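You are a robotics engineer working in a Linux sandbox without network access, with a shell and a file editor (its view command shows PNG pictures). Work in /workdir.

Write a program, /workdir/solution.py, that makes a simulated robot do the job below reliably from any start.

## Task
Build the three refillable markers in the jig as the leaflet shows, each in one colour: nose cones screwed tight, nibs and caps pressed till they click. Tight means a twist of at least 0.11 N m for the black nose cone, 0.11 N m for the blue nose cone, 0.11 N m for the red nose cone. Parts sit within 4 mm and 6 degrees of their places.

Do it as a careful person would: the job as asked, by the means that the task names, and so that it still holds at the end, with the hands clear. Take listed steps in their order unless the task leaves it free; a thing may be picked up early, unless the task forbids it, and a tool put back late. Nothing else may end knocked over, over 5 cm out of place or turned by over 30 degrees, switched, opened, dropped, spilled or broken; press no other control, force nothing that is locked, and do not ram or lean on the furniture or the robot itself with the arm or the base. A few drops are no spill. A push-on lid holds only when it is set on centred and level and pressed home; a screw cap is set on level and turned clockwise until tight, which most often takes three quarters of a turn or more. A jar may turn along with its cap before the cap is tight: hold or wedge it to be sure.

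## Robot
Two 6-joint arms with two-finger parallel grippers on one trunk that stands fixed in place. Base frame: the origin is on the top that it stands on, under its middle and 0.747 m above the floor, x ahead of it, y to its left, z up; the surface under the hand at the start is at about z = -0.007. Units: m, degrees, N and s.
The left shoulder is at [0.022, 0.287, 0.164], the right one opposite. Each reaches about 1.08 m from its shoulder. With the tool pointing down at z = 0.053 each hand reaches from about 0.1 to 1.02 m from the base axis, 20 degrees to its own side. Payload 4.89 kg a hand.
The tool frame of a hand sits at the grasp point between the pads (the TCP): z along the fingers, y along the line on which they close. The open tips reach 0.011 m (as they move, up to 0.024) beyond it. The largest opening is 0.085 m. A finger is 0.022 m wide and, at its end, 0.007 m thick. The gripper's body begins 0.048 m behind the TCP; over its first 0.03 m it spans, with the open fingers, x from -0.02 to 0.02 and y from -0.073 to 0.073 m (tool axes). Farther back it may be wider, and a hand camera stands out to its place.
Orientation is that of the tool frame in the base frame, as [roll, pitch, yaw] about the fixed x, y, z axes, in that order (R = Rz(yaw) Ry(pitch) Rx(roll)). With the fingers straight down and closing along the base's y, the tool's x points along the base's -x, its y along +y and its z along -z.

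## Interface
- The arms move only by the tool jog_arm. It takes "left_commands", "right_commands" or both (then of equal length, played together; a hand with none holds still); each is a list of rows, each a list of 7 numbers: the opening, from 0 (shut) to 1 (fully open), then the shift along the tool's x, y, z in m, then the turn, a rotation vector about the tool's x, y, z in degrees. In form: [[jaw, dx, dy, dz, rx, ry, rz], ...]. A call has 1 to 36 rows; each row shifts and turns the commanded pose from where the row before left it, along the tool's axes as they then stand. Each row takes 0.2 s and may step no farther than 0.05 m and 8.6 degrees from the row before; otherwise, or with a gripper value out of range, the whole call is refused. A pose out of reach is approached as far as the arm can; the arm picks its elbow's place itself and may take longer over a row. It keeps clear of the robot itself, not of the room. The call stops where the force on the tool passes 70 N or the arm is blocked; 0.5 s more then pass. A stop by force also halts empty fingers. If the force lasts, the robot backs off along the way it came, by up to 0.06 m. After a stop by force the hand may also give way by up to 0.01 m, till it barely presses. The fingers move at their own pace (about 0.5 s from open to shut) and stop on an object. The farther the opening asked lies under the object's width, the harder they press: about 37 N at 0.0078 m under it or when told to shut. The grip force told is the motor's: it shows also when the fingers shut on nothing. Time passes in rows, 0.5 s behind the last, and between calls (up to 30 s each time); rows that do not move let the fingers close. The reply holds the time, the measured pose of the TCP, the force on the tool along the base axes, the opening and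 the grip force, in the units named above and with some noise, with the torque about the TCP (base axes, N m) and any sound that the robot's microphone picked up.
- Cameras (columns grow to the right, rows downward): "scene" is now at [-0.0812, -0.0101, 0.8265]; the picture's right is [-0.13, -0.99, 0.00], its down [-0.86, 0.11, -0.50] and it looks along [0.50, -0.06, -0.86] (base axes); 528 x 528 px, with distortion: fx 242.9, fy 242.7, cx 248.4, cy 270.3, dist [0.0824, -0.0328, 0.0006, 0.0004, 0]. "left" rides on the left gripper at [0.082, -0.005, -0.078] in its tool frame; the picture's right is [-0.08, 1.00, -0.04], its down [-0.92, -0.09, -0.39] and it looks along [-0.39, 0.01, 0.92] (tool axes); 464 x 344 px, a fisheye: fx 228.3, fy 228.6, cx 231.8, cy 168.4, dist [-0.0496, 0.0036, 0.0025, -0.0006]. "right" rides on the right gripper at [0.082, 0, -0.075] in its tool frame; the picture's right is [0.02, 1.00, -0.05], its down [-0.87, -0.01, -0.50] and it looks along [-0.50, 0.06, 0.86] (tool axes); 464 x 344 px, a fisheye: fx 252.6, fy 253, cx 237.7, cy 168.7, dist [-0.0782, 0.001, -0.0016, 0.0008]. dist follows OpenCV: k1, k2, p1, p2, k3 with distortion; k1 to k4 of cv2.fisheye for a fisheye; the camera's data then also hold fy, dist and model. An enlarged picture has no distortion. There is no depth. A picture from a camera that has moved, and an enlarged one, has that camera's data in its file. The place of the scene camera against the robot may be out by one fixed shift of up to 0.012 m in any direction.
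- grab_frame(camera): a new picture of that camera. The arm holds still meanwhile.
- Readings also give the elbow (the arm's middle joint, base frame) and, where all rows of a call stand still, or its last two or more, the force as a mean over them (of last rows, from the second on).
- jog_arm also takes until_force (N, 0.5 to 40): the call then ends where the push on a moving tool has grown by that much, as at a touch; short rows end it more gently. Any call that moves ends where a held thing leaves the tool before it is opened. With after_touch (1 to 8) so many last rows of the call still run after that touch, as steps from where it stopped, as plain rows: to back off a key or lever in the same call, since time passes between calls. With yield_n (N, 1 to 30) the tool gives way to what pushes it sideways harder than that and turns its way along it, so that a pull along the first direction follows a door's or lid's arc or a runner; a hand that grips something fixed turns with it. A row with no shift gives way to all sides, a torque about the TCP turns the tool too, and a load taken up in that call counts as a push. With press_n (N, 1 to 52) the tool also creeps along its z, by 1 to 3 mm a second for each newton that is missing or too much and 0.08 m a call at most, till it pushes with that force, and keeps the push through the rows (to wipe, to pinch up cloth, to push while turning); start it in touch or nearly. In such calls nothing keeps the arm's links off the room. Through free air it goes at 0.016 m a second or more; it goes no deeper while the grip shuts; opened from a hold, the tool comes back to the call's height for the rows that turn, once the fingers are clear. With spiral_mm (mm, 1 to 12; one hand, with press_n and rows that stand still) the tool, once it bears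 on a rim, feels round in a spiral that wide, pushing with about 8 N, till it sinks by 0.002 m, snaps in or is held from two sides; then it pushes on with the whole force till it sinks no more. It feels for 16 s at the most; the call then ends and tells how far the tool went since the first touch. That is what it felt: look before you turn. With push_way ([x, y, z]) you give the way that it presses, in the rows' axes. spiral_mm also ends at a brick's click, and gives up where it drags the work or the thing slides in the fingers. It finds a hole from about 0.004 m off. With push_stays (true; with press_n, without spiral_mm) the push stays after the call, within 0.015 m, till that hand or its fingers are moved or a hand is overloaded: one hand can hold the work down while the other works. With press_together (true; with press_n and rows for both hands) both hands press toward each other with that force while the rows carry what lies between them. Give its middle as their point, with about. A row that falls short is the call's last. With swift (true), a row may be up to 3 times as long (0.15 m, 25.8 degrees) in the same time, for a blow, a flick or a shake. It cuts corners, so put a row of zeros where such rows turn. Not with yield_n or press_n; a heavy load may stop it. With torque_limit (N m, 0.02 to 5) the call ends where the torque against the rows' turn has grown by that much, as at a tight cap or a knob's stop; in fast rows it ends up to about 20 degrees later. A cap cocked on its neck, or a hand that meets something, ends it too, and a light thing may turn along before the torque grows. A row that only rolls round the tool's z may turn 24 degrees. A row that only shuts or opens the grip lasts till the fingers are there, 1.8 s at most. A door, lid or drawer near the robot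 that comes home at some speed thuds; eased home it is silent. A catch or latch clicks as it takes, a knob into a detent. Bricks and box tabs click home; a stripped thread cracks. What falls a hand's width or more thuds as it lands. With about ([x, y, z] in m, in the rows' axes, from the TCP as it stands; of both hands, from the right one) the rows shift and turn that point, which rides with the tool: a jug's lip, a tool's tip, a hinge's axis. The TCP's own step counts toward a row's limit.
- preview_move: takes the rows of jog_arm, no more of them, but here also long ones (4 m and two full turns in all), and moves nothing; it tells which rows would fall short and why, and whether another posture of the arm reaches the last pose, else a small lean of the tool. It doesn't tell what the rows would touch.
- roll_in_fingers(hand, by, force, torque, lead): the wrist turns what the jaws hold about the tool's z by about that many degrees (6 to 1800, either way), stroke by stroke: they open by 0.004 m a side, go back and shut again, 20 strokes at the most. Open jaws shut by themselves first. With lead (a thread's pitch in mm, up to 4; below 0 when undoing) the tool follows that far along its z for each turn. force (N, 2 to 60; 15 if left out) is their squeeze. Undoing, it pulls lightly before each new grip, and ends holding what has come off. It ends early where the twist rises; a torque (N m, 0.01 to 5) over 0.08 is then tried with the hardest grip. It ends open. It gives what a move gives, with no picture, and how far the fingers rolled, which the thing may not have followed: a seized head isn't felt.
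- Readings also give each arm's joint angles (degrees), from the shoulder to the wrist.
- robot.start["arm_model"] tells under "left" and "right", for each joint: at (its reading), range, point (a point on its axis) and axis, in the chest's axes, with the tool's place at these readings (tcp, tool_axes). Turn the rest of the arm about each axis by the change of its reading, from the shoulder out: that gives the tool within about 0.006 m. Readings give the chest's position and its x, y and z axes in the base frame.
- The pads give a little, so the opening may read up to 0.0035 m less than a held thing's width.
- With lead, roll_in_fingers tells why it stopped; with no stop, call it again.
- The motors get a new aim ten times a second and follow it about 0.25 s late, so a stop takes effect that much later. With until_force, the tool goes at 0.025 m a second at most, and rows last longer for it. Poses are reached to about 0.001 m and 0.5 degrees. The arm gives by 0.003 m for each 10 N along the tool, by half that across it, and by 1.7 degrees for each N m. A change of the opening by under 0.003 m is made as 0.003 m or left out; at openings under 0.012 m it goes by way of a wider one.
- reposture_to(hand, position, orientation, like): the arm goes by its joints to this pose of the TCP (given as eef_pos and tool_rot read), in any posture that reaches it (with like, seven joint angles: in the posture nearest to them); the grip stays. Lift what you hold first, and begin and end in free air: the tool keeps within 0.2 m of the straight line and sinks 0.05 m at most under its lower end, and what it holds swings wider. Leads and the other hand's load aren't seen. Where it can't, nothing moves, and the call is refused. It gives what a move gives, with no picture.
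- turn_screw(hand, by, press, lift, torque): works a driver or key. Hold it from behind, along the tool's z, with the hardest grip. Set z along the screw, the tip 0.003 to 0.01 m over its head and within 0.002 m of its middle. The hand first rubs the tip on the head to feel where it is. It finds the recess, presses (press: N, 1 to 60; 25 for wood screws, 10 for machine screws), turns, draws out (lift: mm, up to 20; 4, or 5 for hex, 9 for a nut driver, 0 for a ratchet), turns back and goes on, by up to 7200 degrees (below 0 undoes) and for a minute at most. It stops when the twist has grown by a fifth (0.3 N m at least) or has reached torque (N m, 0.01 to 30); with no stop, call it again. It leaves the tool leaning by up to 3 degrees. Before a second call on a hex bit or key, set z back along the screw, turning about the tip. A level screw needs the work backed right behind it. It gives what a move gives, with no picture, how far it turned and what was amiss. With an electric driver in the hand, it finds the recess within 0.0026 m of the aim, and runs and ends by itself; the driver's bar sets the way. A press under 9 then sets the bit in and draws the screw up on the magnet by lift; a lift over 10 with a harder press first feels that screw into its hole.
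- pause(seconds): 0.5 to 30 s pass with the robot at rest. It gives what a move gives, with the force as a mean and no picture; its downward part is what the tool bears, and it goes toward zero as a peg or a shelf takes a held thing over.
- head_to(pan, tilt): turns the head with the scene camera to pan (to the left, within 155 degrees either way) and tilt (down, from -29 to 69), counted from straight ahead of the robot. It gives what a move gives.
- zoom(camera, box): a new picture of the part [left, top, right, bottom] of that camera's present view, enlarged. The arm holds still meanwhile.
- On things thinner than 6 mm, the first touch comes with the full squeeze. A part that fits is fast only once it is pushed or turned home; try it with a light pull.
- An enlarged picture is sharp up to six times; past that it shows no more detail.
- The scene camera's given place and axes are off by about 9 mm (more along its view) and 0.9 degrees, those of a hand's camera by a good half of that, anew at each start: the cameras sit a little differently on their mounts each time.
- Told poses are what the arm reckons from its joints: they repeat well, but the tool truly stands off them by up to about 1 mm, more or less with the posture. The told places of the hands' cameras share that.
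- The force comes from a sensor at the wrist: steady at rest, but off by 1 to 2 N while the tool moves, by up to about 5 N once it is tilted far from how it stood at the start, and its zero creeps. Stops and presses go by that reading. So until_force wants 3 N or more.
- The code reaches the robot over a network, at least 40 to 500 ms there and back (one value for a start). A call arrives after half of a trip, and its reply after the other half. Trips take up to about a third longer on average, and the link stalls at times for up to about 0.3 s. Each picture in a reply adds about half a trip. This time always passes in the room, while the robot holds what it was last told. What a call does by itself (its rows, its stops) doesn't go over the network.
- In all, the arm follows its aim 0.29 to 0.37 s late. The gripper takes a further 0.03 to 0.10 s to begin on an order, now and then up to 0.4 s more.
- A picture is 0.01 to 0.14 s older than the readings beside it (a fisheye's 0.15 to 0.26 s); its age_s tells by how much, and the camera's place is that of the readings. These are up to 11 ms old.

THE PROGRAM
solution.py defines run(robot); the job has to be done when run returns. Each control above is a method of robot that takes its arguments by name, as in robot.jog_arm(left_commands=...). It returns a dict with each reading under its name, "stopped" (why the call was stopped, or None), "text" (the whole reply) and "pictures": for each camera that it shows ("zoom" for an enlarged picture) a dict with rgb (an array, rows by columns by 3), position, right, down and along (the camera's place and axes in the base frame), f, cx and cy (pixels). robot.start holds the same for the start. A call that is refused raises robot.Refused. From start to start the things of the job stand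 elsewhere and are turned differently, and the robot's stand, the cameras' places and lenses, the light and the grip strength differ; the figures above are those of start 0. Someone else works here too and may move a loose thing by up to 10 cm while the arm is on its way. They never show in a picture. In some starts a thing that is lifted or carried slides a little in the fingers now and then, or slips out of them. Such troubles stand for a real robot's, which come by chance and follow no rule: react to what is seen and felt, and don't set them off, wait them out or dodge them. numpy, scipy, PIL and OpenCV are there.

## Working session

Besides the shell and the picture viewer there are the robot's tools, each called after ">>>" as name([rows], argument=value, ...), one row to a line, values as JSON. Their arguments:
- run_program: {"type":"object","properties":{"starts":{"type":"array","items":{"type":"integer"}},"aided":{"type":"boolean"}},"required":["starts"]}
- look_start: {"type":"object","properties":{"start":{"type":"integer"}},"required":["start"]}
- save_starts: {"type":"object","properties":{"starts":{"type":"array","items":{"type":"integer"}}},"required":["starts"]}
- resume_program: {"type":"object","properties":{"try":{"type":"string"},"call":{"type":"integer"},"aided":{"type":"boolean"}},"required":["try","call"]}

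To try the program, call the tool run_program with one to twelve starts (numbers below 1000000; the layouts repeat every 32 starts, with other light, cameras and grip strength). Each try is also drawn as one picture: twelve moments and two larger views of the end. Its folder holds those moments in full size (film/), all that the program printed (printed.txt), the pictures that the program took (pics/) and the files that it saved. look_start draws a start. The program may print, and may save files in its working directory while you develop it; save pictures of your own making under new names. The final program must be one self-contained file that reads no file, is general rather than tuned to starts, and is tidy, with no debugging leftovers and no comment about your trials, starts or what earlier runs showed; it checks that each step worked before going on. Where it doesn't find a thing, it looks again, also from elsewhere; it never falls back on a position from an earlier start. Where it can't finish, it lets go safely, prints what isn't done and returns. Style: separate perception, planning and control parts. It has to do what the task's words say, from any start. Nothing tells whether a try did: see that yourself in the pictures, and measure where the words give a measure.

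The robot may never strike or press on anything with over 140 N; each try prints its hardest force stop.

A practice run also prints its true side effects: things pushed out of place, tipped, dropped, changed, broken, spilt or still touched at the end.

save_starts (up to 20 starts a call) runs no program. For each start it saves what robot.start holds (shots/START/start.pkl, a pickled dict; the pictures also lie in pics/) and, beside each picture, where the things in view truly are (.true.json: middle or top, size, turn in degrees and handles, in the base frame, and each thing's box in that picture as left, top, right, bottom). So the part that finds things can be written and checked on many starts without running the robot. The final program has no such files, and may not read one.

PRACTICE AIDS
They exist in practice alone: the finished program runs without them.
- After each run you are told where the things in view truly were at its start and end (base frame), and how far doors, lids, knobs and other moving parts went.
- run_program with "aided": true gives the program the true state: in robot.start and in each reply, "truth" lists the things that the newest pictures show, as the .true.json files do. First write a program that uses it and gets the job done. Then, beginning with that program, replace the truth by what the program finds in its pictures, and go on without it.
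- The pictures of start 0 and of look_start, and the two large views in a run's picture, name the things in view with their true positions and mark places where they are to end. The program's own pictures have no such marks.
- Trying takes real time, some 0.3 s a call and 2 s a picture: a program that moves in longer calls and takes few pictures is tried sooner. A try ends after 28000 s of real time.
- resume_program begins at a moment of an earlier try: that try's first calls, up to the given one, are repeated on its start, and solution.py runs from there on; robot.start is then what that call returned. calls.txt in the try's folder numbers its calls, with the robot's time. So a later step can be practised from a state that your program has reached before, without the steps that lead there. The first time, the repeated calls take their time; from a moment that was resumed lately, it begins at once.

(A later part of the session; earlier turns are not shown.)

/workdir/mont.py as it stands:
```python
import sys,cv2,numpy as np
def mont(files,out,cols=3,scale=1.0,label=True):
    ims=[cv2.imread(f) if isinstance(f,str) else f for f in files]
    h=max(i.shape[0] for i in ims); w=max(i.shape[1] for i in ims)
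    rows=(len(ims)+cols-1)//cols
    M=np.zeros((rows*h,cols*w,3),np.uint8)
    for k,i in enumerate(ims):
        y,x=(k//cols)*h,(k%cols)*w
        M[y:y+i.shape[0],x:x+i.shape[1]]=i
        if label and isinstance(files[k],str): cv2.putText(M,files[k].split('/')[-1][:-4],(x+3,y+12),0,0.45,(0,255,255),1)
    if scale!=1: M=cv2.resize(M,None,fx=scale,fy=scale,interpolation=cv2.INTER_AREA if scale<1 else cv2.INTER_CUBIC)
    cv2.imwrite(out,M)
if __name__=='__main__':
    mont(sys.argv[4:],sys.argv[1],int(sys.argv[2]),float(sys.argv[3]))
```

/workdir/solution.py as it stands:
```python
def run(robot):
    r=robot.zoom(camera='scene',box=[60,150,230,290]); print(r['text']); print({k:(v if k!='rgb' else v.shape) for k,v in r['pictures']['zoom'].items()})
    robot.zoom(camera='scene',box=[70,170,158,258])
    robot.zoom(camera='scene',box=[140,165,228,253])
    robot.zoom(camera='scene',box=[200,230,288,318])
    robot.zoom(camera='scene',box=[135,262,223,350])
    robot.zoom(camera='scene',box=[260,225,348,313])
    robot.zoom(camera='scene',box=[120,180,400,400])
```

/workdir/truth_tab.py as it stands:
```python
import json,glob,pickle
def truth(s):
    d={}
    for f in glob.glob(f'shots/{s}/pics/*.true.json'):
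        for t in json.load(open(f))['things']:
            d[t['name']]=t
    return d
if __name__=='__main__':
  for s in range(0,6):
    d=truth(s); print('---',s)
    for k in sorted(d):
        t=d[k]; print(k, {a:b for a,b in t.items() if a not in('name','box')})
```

View /workdir/v/a.png

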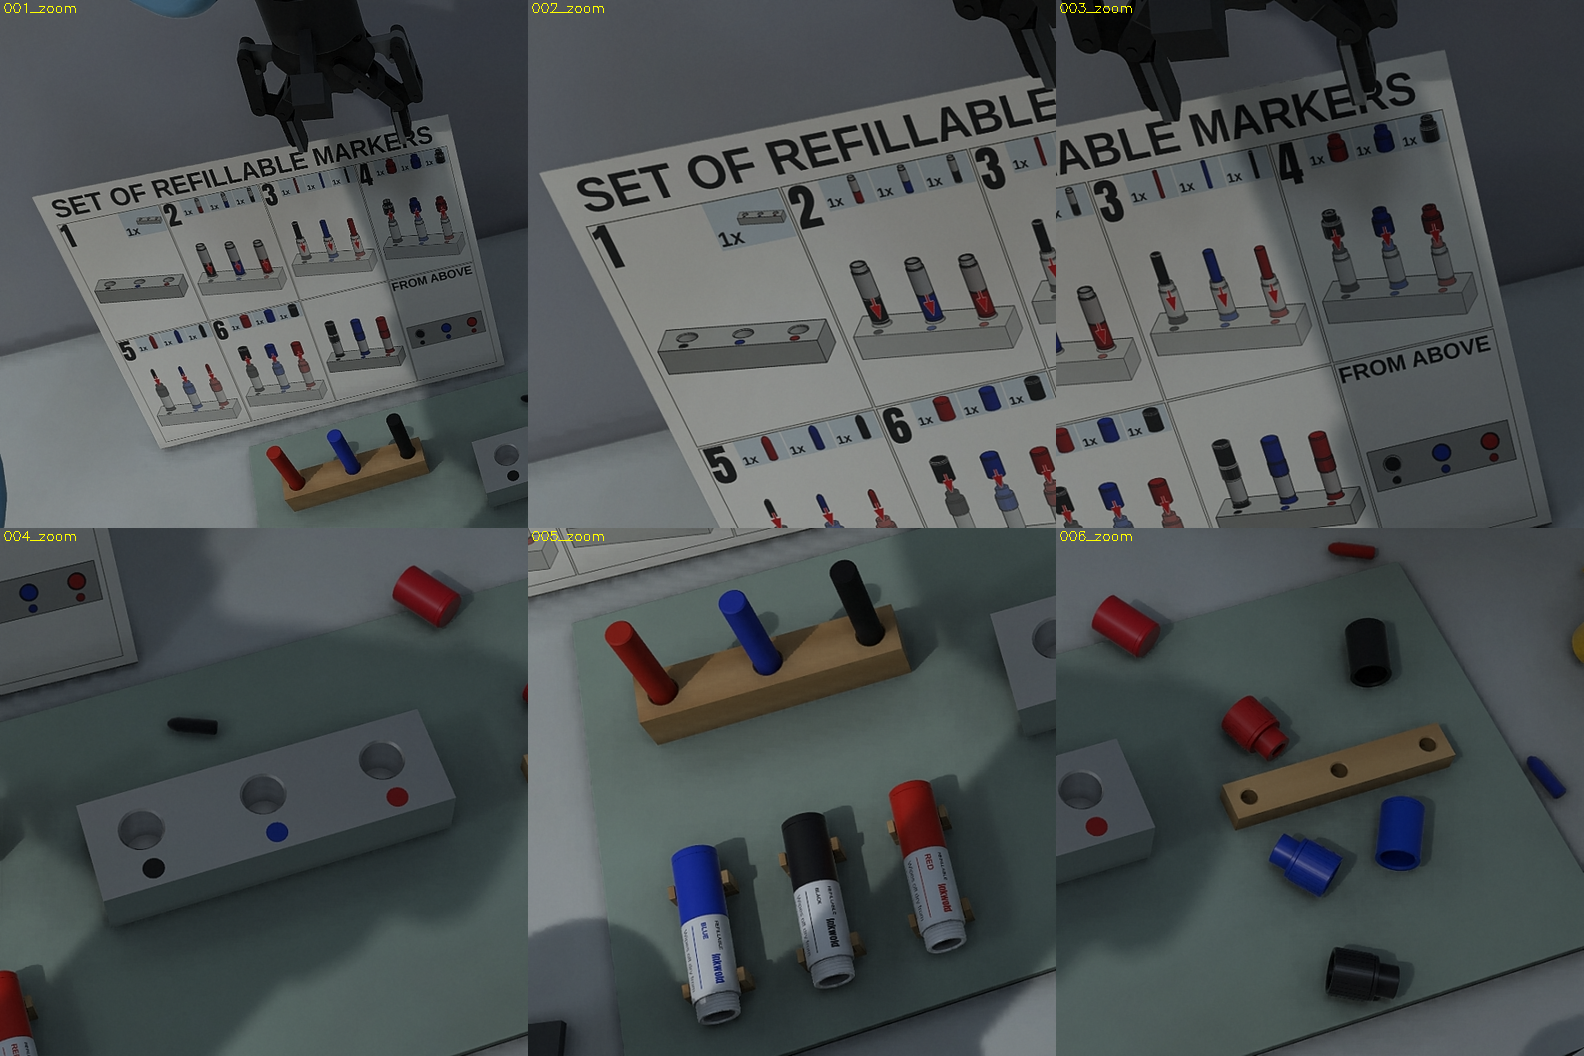

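View /workdir/v/b.png

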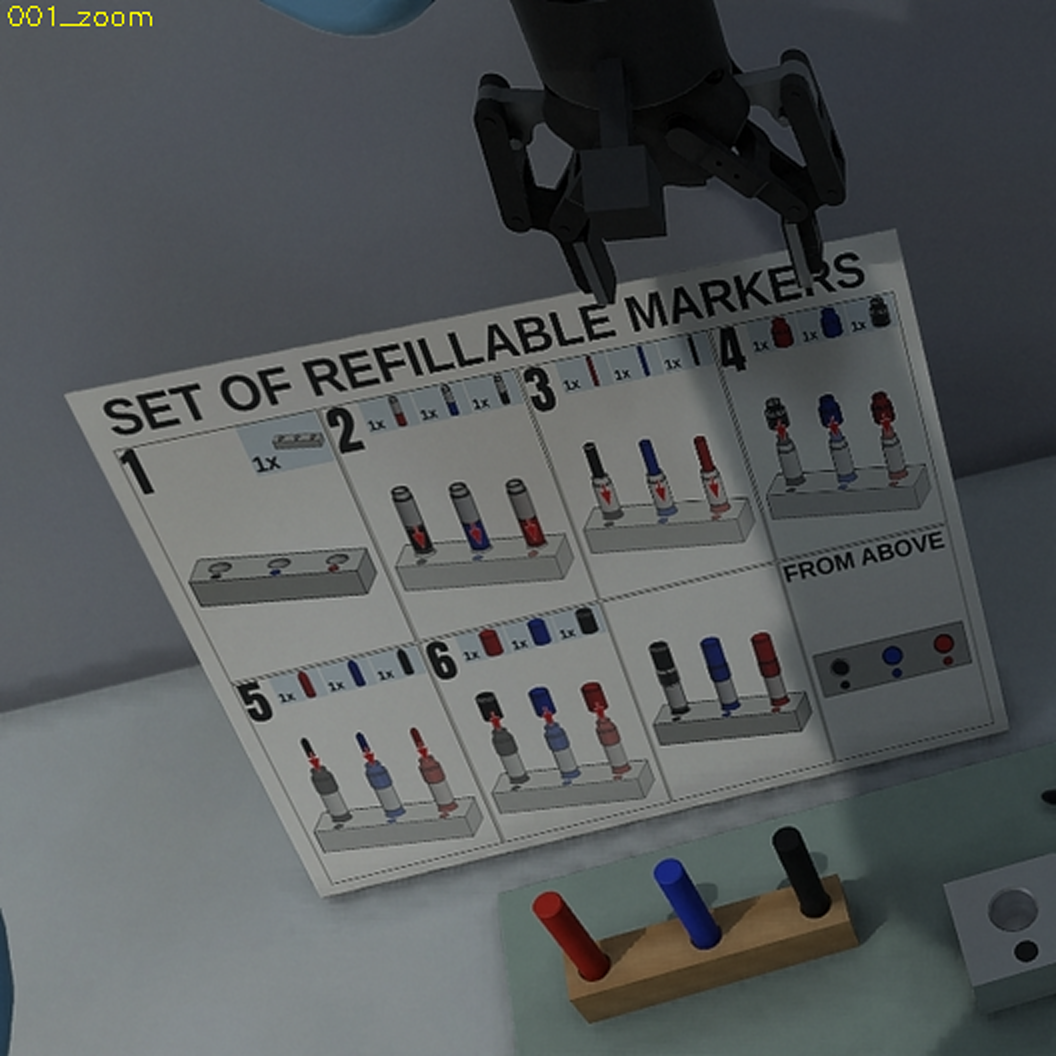

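```bash
cd /workdir && python3 - <<'E'
import pickle,cv2,numpy as np
from mont import mont
from truth_tab import truth
ims=[]
for s in range(32):
    d=pickle.load(open(f'shots/{s}/start.pkl','rb'))
    p=d['pictures']['scene']
    im=p['rgb'][:,:,::-1].copy()
    im=cv2.resize(im[150:400,60:440],None,fx=1.3,fy=1.3,interpolation=cv2.INTER_CUBIC)
    cv2.putText(im,str(s),(3,15),0,0.5,(0,255,255),1)
    ims.append(im)
    t=truth(s)
    print(s,d['left_eef_pos'],d['right_eef_pos'],d['head pan, tilt'],p['position'],p['f'],p['rgb'].shape,d['pictures']['left']['f'],d['pictures']['right']['f'],len(t),[ (k,v['tilt']) for k,v in t.items() if ('cartr' in k)!=(v['tilt']<45) and 'leaf' not in k], t['refillable marker leaflet']['centre'],t['refillable marker leaflet']['yaw'])
mont(ims[:16],'v/a.png',4);mont(ims[16:],'v/b.png',4)
E
```

```text
0 [0.5436, 0.141, 0.322] [0.4742, -0.2993, 0.3388] [-7.3, 59.7] [-0.0812 -0.0101  0.8265] 242.9 (528, 528, 3) 228.3 252.6 16 [] [0.552, 0.256, 0.126] -80.0
1 [0.4737, 0.3008, 0.3542] [0.5897, -0.1356, 0.3047] [5.2, 52.5] [-0.0706  0.0081  0.8372] 247.9 (528, 528, 3) 237.0 243.1 16 [] [0.616, 0.269, 0.123] -86.0
2 [0.6213, 0.4031, 0.3414] [0.5296, -0.1857, 0.31] [4.7, 52.1] [-0.0701  0.0074  0.8377] 224.6 (528, 528, 3) 236.0 241.6 16 [] [0.635, 0.252, 0.129] -86.0
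3 [0.4672, 0.0826, 0.3566] [0.5788, -0.325, 0.289] [-3.3, 55.7] [-0.0748 -0.005   0.8322] 233.4 (528, 528, 3) 231.0 228.6 16 [] [0.623, 0.175, 0.129] -92.0
4 [0.6403, 0.0938, 0.265] [0.5346, -0.4498, 0.2791] [-1.9, 60.6] [-0.0819 -0.0026  0.8253] 223.7 (528, 528, 3) 221.6 225.6 16 [] [0.534, 0.266, 0.125] -81.0
5 [0.6298, 0.2587, 0.3026] [0.4827, -0.2863, 0.3081] [-4.6, 63.7] [-0.087  -0.0057  0.8211] 252.8 (528, 528, 3) 245.9 246.9 16 [] [0.608, 0.187, 0.123] -88.0
6 [0.5526, 0.2409, 0.2994] [0.5078, -0.2382, 0.3117] [2.0, 67.4] [-0.0928  0.0023  0.8167] 269.0 (528, 528, 3) 240.3 231.5 16 [] [0.518, 0.223, 0.125] -75.0
7 [0.5419, 0.1473, 0.3188] [0.5196, -0.2113, 0.2843] [0.6, 64.0] [-8.720e-02  8.000e-04  8.208e-01] 230.5 (528, 528, 3) 225.7 236.9 16 [] [0.61, 0.232, 0.128] -93.0
8 [0.5609, 0.0127, 0.3557] [0.1714, -0.6535, 0.273] [-14.5, 65.2] [-0.0914 -0.0177  0.8193] 278.8 (528, 528, 3) 246.9 232.6 16 [] [0.64, 0.104, 0.126] -91.0
9 [0.5806, 0.3546, 0.3017] [0.6213, -0.2494, 0.291] [-3.0, 63.0] [-0.0858 -0.004   0.8221] 250.6 (528, 528, 3) 238.3 241.2 16 [] [0.558, 0.273, 0.125] -80.0
10 [0.5594, 0.0428, 0.3579] [0.5558, -0.3856, 0.3478] [-14.8, 62.0] [-0.0865 -0.0194  0.8234] 241.0 (528, 528, 3) 235.5 234.1 16 [] [0.635, 0.081, 0.128] -96.0
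11 [0.639, 0.1017, 0.2851] [0.5687, -0.5691, 0.276] [-13.9, 56.8] [-0.0787 -0.0201  0.8306] 217.1 (528, 528, 3) 219.3 230.6 16 [] [0.606, 0.097, 0.124] -93.0
12 [0.5287, 0.2855, 0.3571] [0.5475, -0.1236, 0.3101] [8.1, 62.9] [-0.0863  0.0105  0.8222] 238.3 (528, 528, 3) 252.6 225.9 16 [] [0.618, 0.26, 0.123] -92.0Traceback (most recent call last):
  File "<stdin>", line 13, in <module>
KeyError: 'tilt'
```

View /workdir/v/a.png

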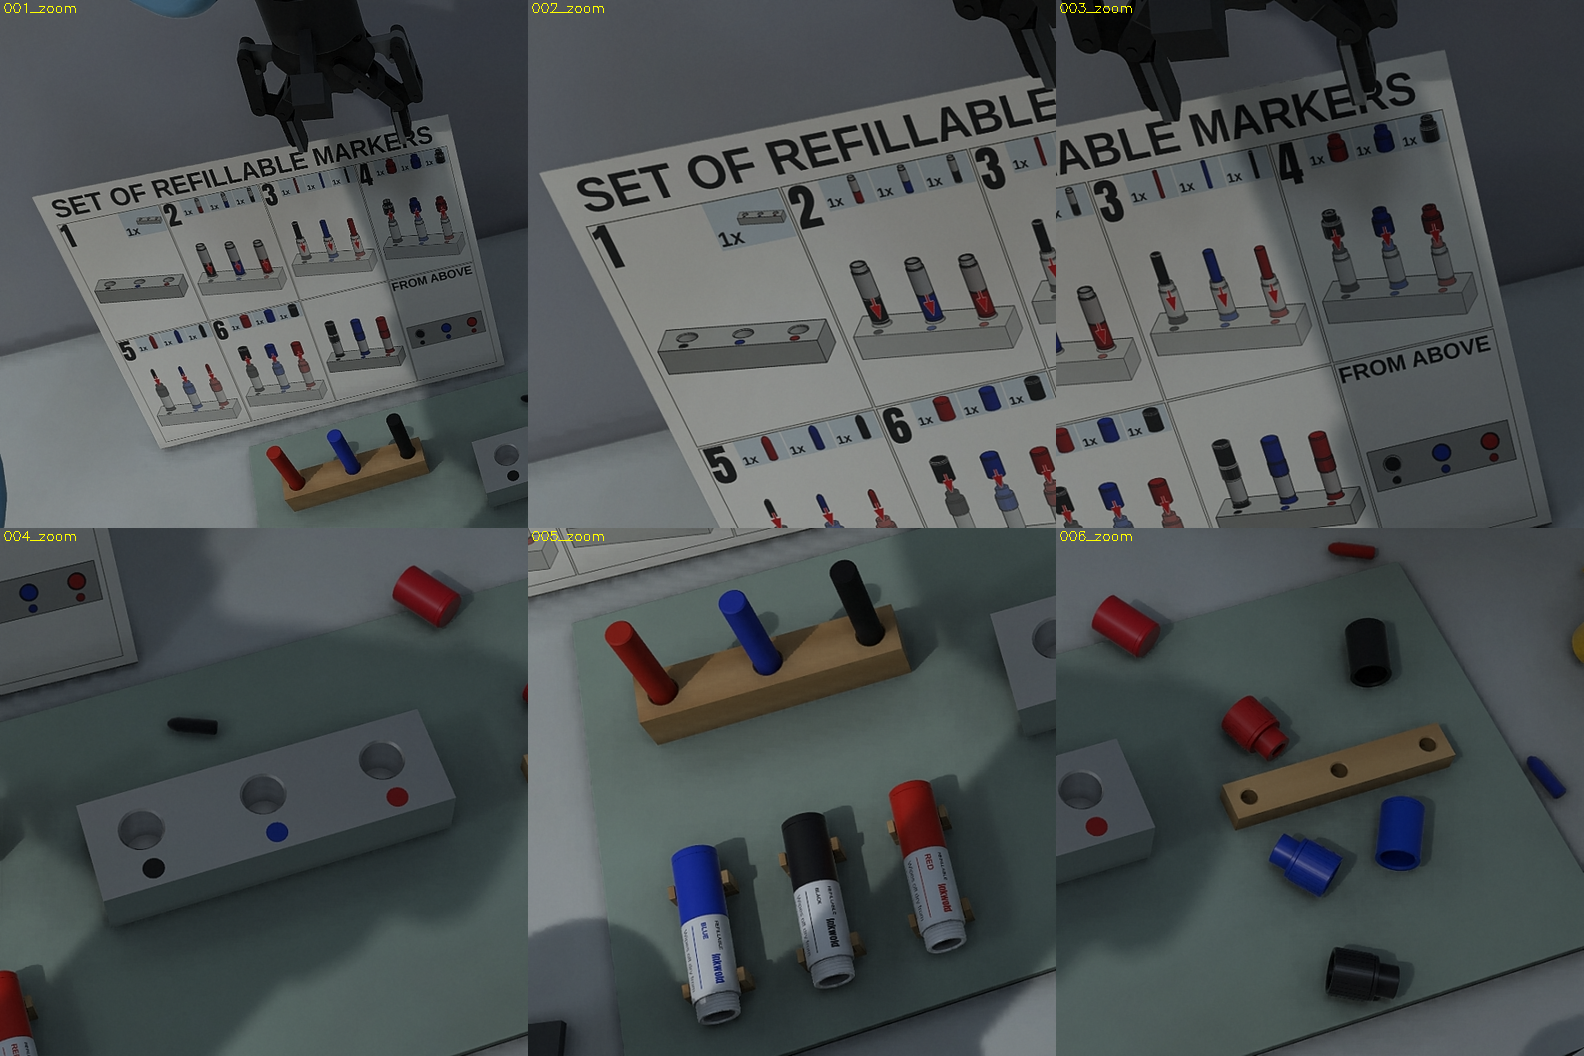

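```bash
cd /workdir && python3 - <<'E'
import pickle,cv2,numpy as np
from mont import mont
from truth_tab import truth
ims=[]
for s in range(32):
    d=pickle.load(open(f'shots/{s}/start.pkl','rb'))
    p=d['pictures']['scene']
    im=p['rgb'][:,:,::-1].copy()
    im=cv2.resize(im[150:400,60:440],None,fx=1.3,fy=1.3,interpolation=cv2.INTER_CUBIC)
    cv2.putText(im,str(s),(3,15),0,0.5,(0,255,255),1)
    ims.append(im)
    t=truth(s)
    print(s,d['left_eef_pos'],d['right_eef_pos'],len(t),[ (k,v.get('tilt'),v['centre'],v['size']) for k,v in t.items() if ('cartr' in k)!=(v.get('tilt',0)<45) and 'leaf' not in k], t['refillable marker leaflet']['centre'],t['refillable marker leaflet']['yaw'], t['red barrel']['size'][2])
mont(ims[:16],'v/a.png',4);mont(ims[16:],'v/b.png',4)
E
```

```text
0 [0.5436, 0.141, 0.322] [0.4742, -0.2993, 0.3388] 16 [] [0.552, 0.256, 0.126] -80.0 0.095
1 [0.4737, 0.3008, 0.3542] [0.5897, -0.1356, 0.3047] 16 [] [0.616, 0.269, 0.123] -86.0 0.095
2 [0.6213, 0.4031, 0.3414] [0.5296, -0.1857, 0.31] 16 [] [0.635, 0.252, 0.129] -86.0 0.097
3 [0.4672, 0.0826, 0.3566] [0.5788, -0.325, 0.289] 16 [] [0.623, 0.175, 0.129] -92.0 0.098
4 [0.6403, 0.0938, 0.265] [0.5346, -0.4498, 0.2791] 16 [] [0.534, 0.266, 0.125] -81.0 0.093
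5 [0.6298, 0.2587, 0.3026] [0.4827, -0.2863, 0.3081] 16 [] [0.608, 0.187, 0.123] -88.0 0.096
6 [0.5526, 0.2409, 0.2994] [0.5078, -0.2382, 0.3117] 16 [] [0.518, 0.223, 0.125] -75.0 0.1
7 [0.5419, 0.1473, 0.3188] [0.5196, -0.2113, 0.2843] 16 [] [0.61, 0.232, 0.128] -93.0 0.094
8 [0.5609, 0.0127, 0.3557] [0.1714, -0.6535, 0.273] 16 [] [0.64, 0.104, 0.126] -91.0 0.099
9 [0.5806, 0.3546, 0.3017] [0.6213, -0.2494, 0.291] 16 [] [0.558, 0.273, 0.125] -80.0 0.096
10 [0.5594, 0.0428, 0.3579] [0.5558, -0.3856, 0.3478] 16 [] [0.635, 0.081, 0.128] -96.0 0.099
11 [0.639, 0.1017, 0.2851] [0.5687, -0.5691, 0.276] 16 [] [0.606, 0.097, 0.124] -93.0 0.094
12 [0.5287, 0.2855, 0.3571] [0.5475, -0.1236, 0.3101] 16 [] [0.618, 0.26, 0.123] -92.0 0.094Traceback (most recent call last):
  File "<stdin>", line 13, in <module>
KeyError: 'size'
```

View /workdir/v/a.png

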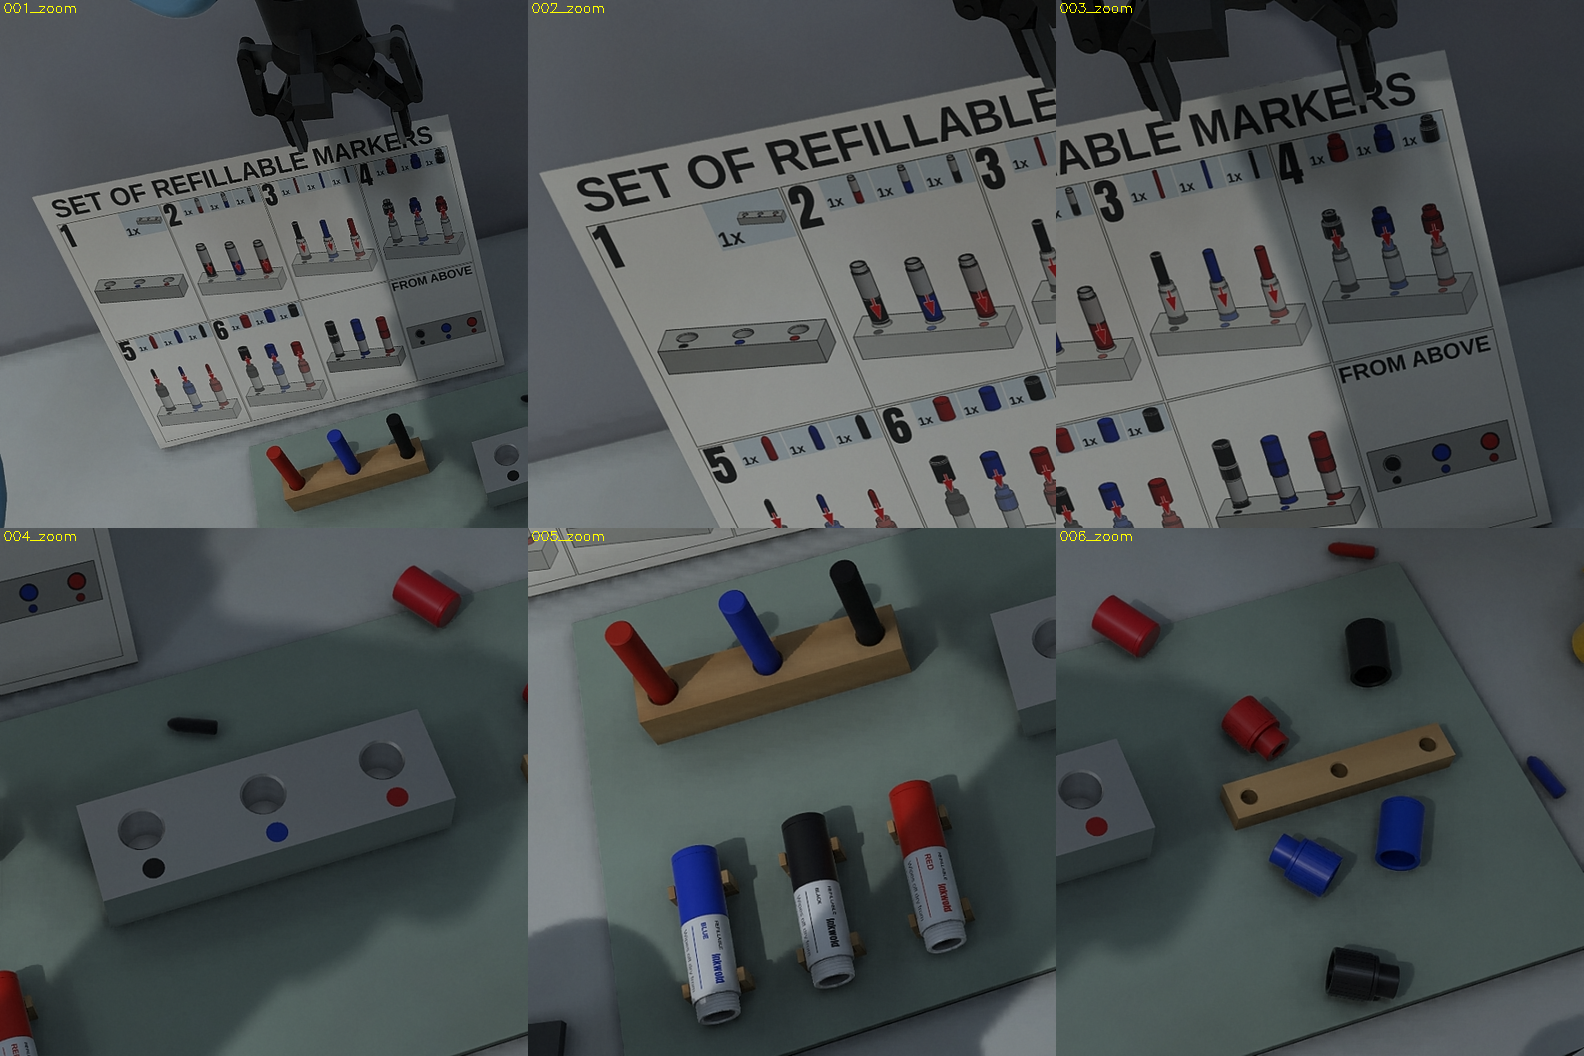

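```bash
cd /workdir && python3 - <<'E'
import pickle,cv2,numpy as np
from mont import mont
from truth_tab import truth
ims=[]
for s in range(32):
    d=pickle.load(open(f'shots/{s}/start.pkl','rb'))
    p=d['pictures']['scene']
    im=p['rgb'][:,:,::-1].copy()
    im=cv2.resize(im[150:400,60:440],None,fx=1.3,fy=1.3,interpolation=cv2.INTER_CUBIC)
    cv2.putText(im,str(s),(3,15),0,0.5,(0,255,255),1)
    ims.append(im)
    t=truth(s)
    if s>12: print(s,d['left_eef_pos'],d['right_eef_pos'],len(t),[ v for k,v in t.items() if ('cartr' in k)!=(v.get('tilt',0)<45) and 'leaf' not in k], t['refillable marker leaflet']['centre'],t['refillable marker leaflet']['yaw'], t['red barrel']['size'][2])
mont(ims[:16],'v/a.png',4);mont(ims[16:],'v/b.png',4)
E
```

```text
Traceback (most recent call last):
  File "<stdin>", line 13, in <module>
KeyError: 'refillable marker leaflet'
```

```bash
cd /workdir && cat shots/13/pics/*.true.json | head -c 3000; echo; python3 - <<'E'
import pickle,cv2,numpy as np
from mont import mont
from truth_tab import truth
ims=[]
for s in range(32):
    d=pickle.load(open(f'shots/{s}/start.pkl','rb'))
    p=d['pictures']['scene']
    im=p['rgb'][:,:,::-1].copy()
    im=cv2.resize(im[150:400,60:440],None,fx=1.3,fy=1.3,interpolation=cv2.INTER_CUBIC)
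    cv2.putText(im,str(s),(3,15),0,0.5,(0,255,255),1)
    ims.append(im)
    t=truth(s)
    if s>12: print(s,d['left_eef_pos'],d['right_eef_pos'],len(t),[ v for k,v in t.items() if ('cartr' in k)!=(v.get('tilt',0)<45) and 'leaf' not in k], [(v['centre'],v.get('yaw')) for k,v in t.items() if 'leaf' in k], t['red barrel'].get('size'))
mont(ims[:16],'v/a.png',4);mont(ims[16:],'v/b.png',4)
E
```

```text
{"time_s": 0.0, "things": [{"name": "black barrel", "centre": [0.178, 0.161, 0.021], "size": [0.024, 0.024, 0.093], "yaw": 101.0, "tilt": 90, "foot_top_z": [0.009, 0.033], "box": [308, -46, 339, 10]}, {"name": "black ink cartridge", "centre": [0.296, 0.309, 0.056], "size": [0.015, 0.015, 0.101], "yaw": -148.0, "tilt": 0, "foot_top_z": [0.006, 0.107], "box": [388, 46, 422, 67]}, {"name": "blue barrel", "centre": [0.166, 0.221, 0.021], "size": [0.024, 0.024, 0.093], "yaw": -79.0, "tilt": 90, "foot_top_z": [0.009, 0.033], "box": [333, -47, 371, 10]}, {"name": "blue ink cartridge", "centre": [0.32, 0.19, 0.056], "size": [0.015, 0.015, 0.101], "yaw": 45.0, "tilt": 0, "foot_top_z": [0.006, 0.107], "box": [337, 54, 369, 70]}, {"name": "red barrel", "centre": [0.154, 0.28, 0.021], "size": [0.024, 0.024, 0.093], "yaw": 101.0, "tilt": 90, "foot_top_z": [0.009, 0.033], "box": [356, -46, 399, 13]}, {"name": "red ink cartridge", "centre": [0.308, 0.249, 0.056], "size": [0.015, 0.015, 0.101], "yaw": 173.0, "tilt": 0, "foot_top_z": [0.006, 0.107], "box": [364, 49, 398, 67]}, {"name": "black nose cone", "centre": [0.252, -0.395, 0.008], "size": [0.028, 0.028, 0.037], "yaw": 150.0, "tilt": 90, "foot_top_z": [-0.006, 0.021], "box": [26, 45, 45, 73]}, {"name": "black felt nib", "centre": [0.443, -0.183, 0.007], "size": [0.009, 0.009, 0.032], "yaw": -167.0, "tilt": 90, "foot_top_z": [0.001, 0.012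], "box": [130, 126, 145, 136]}, {"name": "black broad cap", "centre": [0.216, -0.334, 0.015], "size": [0.027, 0.027, 0.038], "yaw": 100.0, "tilt": 91, "foot_top_z": [-0.001, 0.032], "box": [38, 18, 66, 49]}, {"name": "blue nose cone", "centre": [0.25, -0.242, 0.016], "size": [0.028, 0.028, 0.037], "yaw": 21.0, "tilt": 90, "foot_top_z": [0.0, 0.032], "box": [76, 26, 104, 52]}, {"name": "blue felt nib", "centre": [0.262, -0.285, 0.007], "size": [0.009, 0.009, 0.032], "yaw": 127.0, "tilt": 90, "foot_top_z": [0.001, 0.012], "box": [68, 40, 85, 58]}, {"name": "blue broad cap", "centre": [0.405, -0.061, 0.016], "size": [0.027, 0.027, 0.038], "yaw": 86.0, "tilt": 90, "foot_top_z": [-0.001, 0.032], "box": [191, 94, 206, 119]}, {"name": "red nose cone", "centre": [0.36, -0.413, 0.008], "size": [0.028, 0.028, 0.037], "yaw": 91.0, "tilt": 90, "foot_top_z": [-0.011, 0.026], "box": [31, 98, 48, 120]}, {"name": "red felt nib", "centre": [0.474, -0.341, -0.001], "size": [0.009, 0.009, 0.032], "yaw": -80.0, "tilt": 90, "foot_top_z": [-0.006, 0.003], "box": [73, 148, 83, 154]}, {"name": "red broad cap", "centre": [0.412, 0.165, 0.015], "size": [0.027, 0.027, 0.038], "yaw": 89.0, "tilt": 88, "foot_top_z": [-0.002, 0.032], "box": [315, 93, 330, 118]}, {"name": "duster", "centre": [0.404, -0.524, 0.013], "corners": [[0.319, -0.587, 0.018], [0.44, -0.638, -0.002], [0.509, -0.491, -0.003], [0.422, -0.423, 0.0]], "top_z": 0.059, "own_corners": [[0.331, -0.586, -0.003], [0.31, -0.487, -0.003], [0.491, -0.45, -0.003], [0.44, -0.638, -0.002]], "lies_open": 0.3, "box": [-16, 82, 53, 176]}]}{"time_s":
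13 [0.3877, -0.0229, 0.348] [0.4851, -0.4268, 0.258] 16 [{'name': 'duster', 'centre': [0.404, -0.524, 0.013], 'corners': [[0.319, -0.587, 0.018], [0.44, -0.638, -0.002], [0.509, -0.491, -0.003], [0.422, -0.423, 0.0]], 'top_z': 0.059, 'own_corners': [[0.331, -0.586, -0.003], [0.31, -0.487, -0.003], [0.491, -0.45, -0.003], [0.44, -0.638, -0.002]], 'lies_open': 0.3, 'box': [-16, 82, 53, 176]}] [] [0.024, 0.024, 0.093]
14 [0.4636, 0.1023, 0.3593] [0.6085, -0.3249, 0.3593] 16 [] [([0.589, 0.186, 0.125], -82.0)] [0.025, 0.025, 0.096]
15 [0.5461, 0.1287, 0.3315] [0.4695, -0.3059, 0.3583] 16 [] [([0.543, 0.215, 0.123], -81.0)] [0.025, 0.025, 0.096]
16 [0.4744, -0.0225, 0.268] [0.4206, -0.4386, 0.3224] 16 [] [([0.659, 0.039, 0.126], -98.0)] [0.026, 0.026, 0.1]
17 [0.624, 0.1695, 0.3008] [0.5065, -0.2414, 0.2817] 16 [] [([0.648, 0.166, 0.131], -98.0)] [0.025, 0.025, 0.097]
18 [0.6321, 0.2747, 0.26] [0.6048, -0.2484, 0.2719] 16 [] [([0.65, 0.15, 0.129], -100.0)] [0.024, 0.024, 0.093]
19 [0.5224, 0.2059, 0.3605] [0.6585, -0.3806, 0.2747] 16 [] [([0.514, 0.244, 0.124], -79.0)] [0.025, 0.025, 0.098]
20 [0.5649, 0.185, 0.3533] [0.599, -0.4095, 0.2913] 16 [] [([0.648, 0.194, 0.123], -89.0)] [0.025, 0.025, 0.098]
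21 [0.4993, 0.3229, 0.2727] [0.5411, -0.1487, 0.3591] 16 [] [([0.643, 0.185, 0.125], -95.0)] [0.025, 0.025, 0.097]
22 [0.5536, 0.0915, 0.3434] [0.5765, -0.3816, 0.292] 16 [] [([0.566, 0.219, 0.13], -83.0)] [0.025, 0.025, 0.097]
23 [0.5751, 0.2906, 0.2723] [0.5207, -0.2085, 0.3024] 16 [] [([0.616, 0.222, 0.127], -88.0)] [0.025, 0.025, 0.096]
24 [0.5511, 0.1048, 0.2607] [0.4623, -0.3875, 0.3231] 16 [] [([0.591, 0.132, 0.123], -86.0)] [0.025, 0.025, 0.099]
25 [0.4661, 0.088, 0.3554] [0.5343, -0.469, 0.3201] 16 [] [([0.526, 0.196, 0.13], -79.0)] [0.025, 0.025, 0.097]
26 [0.6238, 0.4953, 0.262] [0.5588, -0.0504, 0.3298] 16 [] [([0.632, 0.204, 0.123], -84.0)] [0.025, 0.025, 0.099]
27 [0.4989, 0.2567, 0.3408] [0.5364, -0.1635, 0.2996] 16 [] [([0.573, 0.225, 0.123], -90.0)] [0.025, 0.025, 0.096]
28 [0.5957, 0.2904, 0.2946] [0.5085, -0.2367, 0.2942] 16 [] [([0.546, 0.201, 0.124], -91.0)] [0.024, 0.024, 0.095]
29 [0.5822, 0.2327, 0.2694] [0.6724, -0.3146, 0.2517] 16 [] [([0.623, 0.266, 0.124], -90.0)] [0.024, 0.024, 0.095]
30 [0.4643, 0.0998, 0.3558] [0.4734, -0.3672, 0.3366] 16 [] [([0.529, 0.197, 0.131], -84.0)] [0.025, 0.025, 0.097]
31 [0.5448, 0.1348, 0.2983] [0.6298, -0.4611, 0.2911] 16 [{'name': 'duster', 'centre': [0.355, -0.532, 0.018], 'corners': [[0.267, -0.591, 0.023], [0.386, -0.647, 0.002], [0.461, -0.502, 0.002], [0.377, -0.431, 0.005]], 'top_z': 0.064, 'own_corners': [[0.28, -0.59, 0.002], [0.262, -0.491, 0.002], [0.445, -0.461, 0.002], [0.386, -0.647, 0.002]], 'lies_open': 0.3, 'box': [-7, 78, 21, 150]}] [([0.508, 0.241, 0.131], -81.0)] [0.025, 0.025, 0.097]
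```

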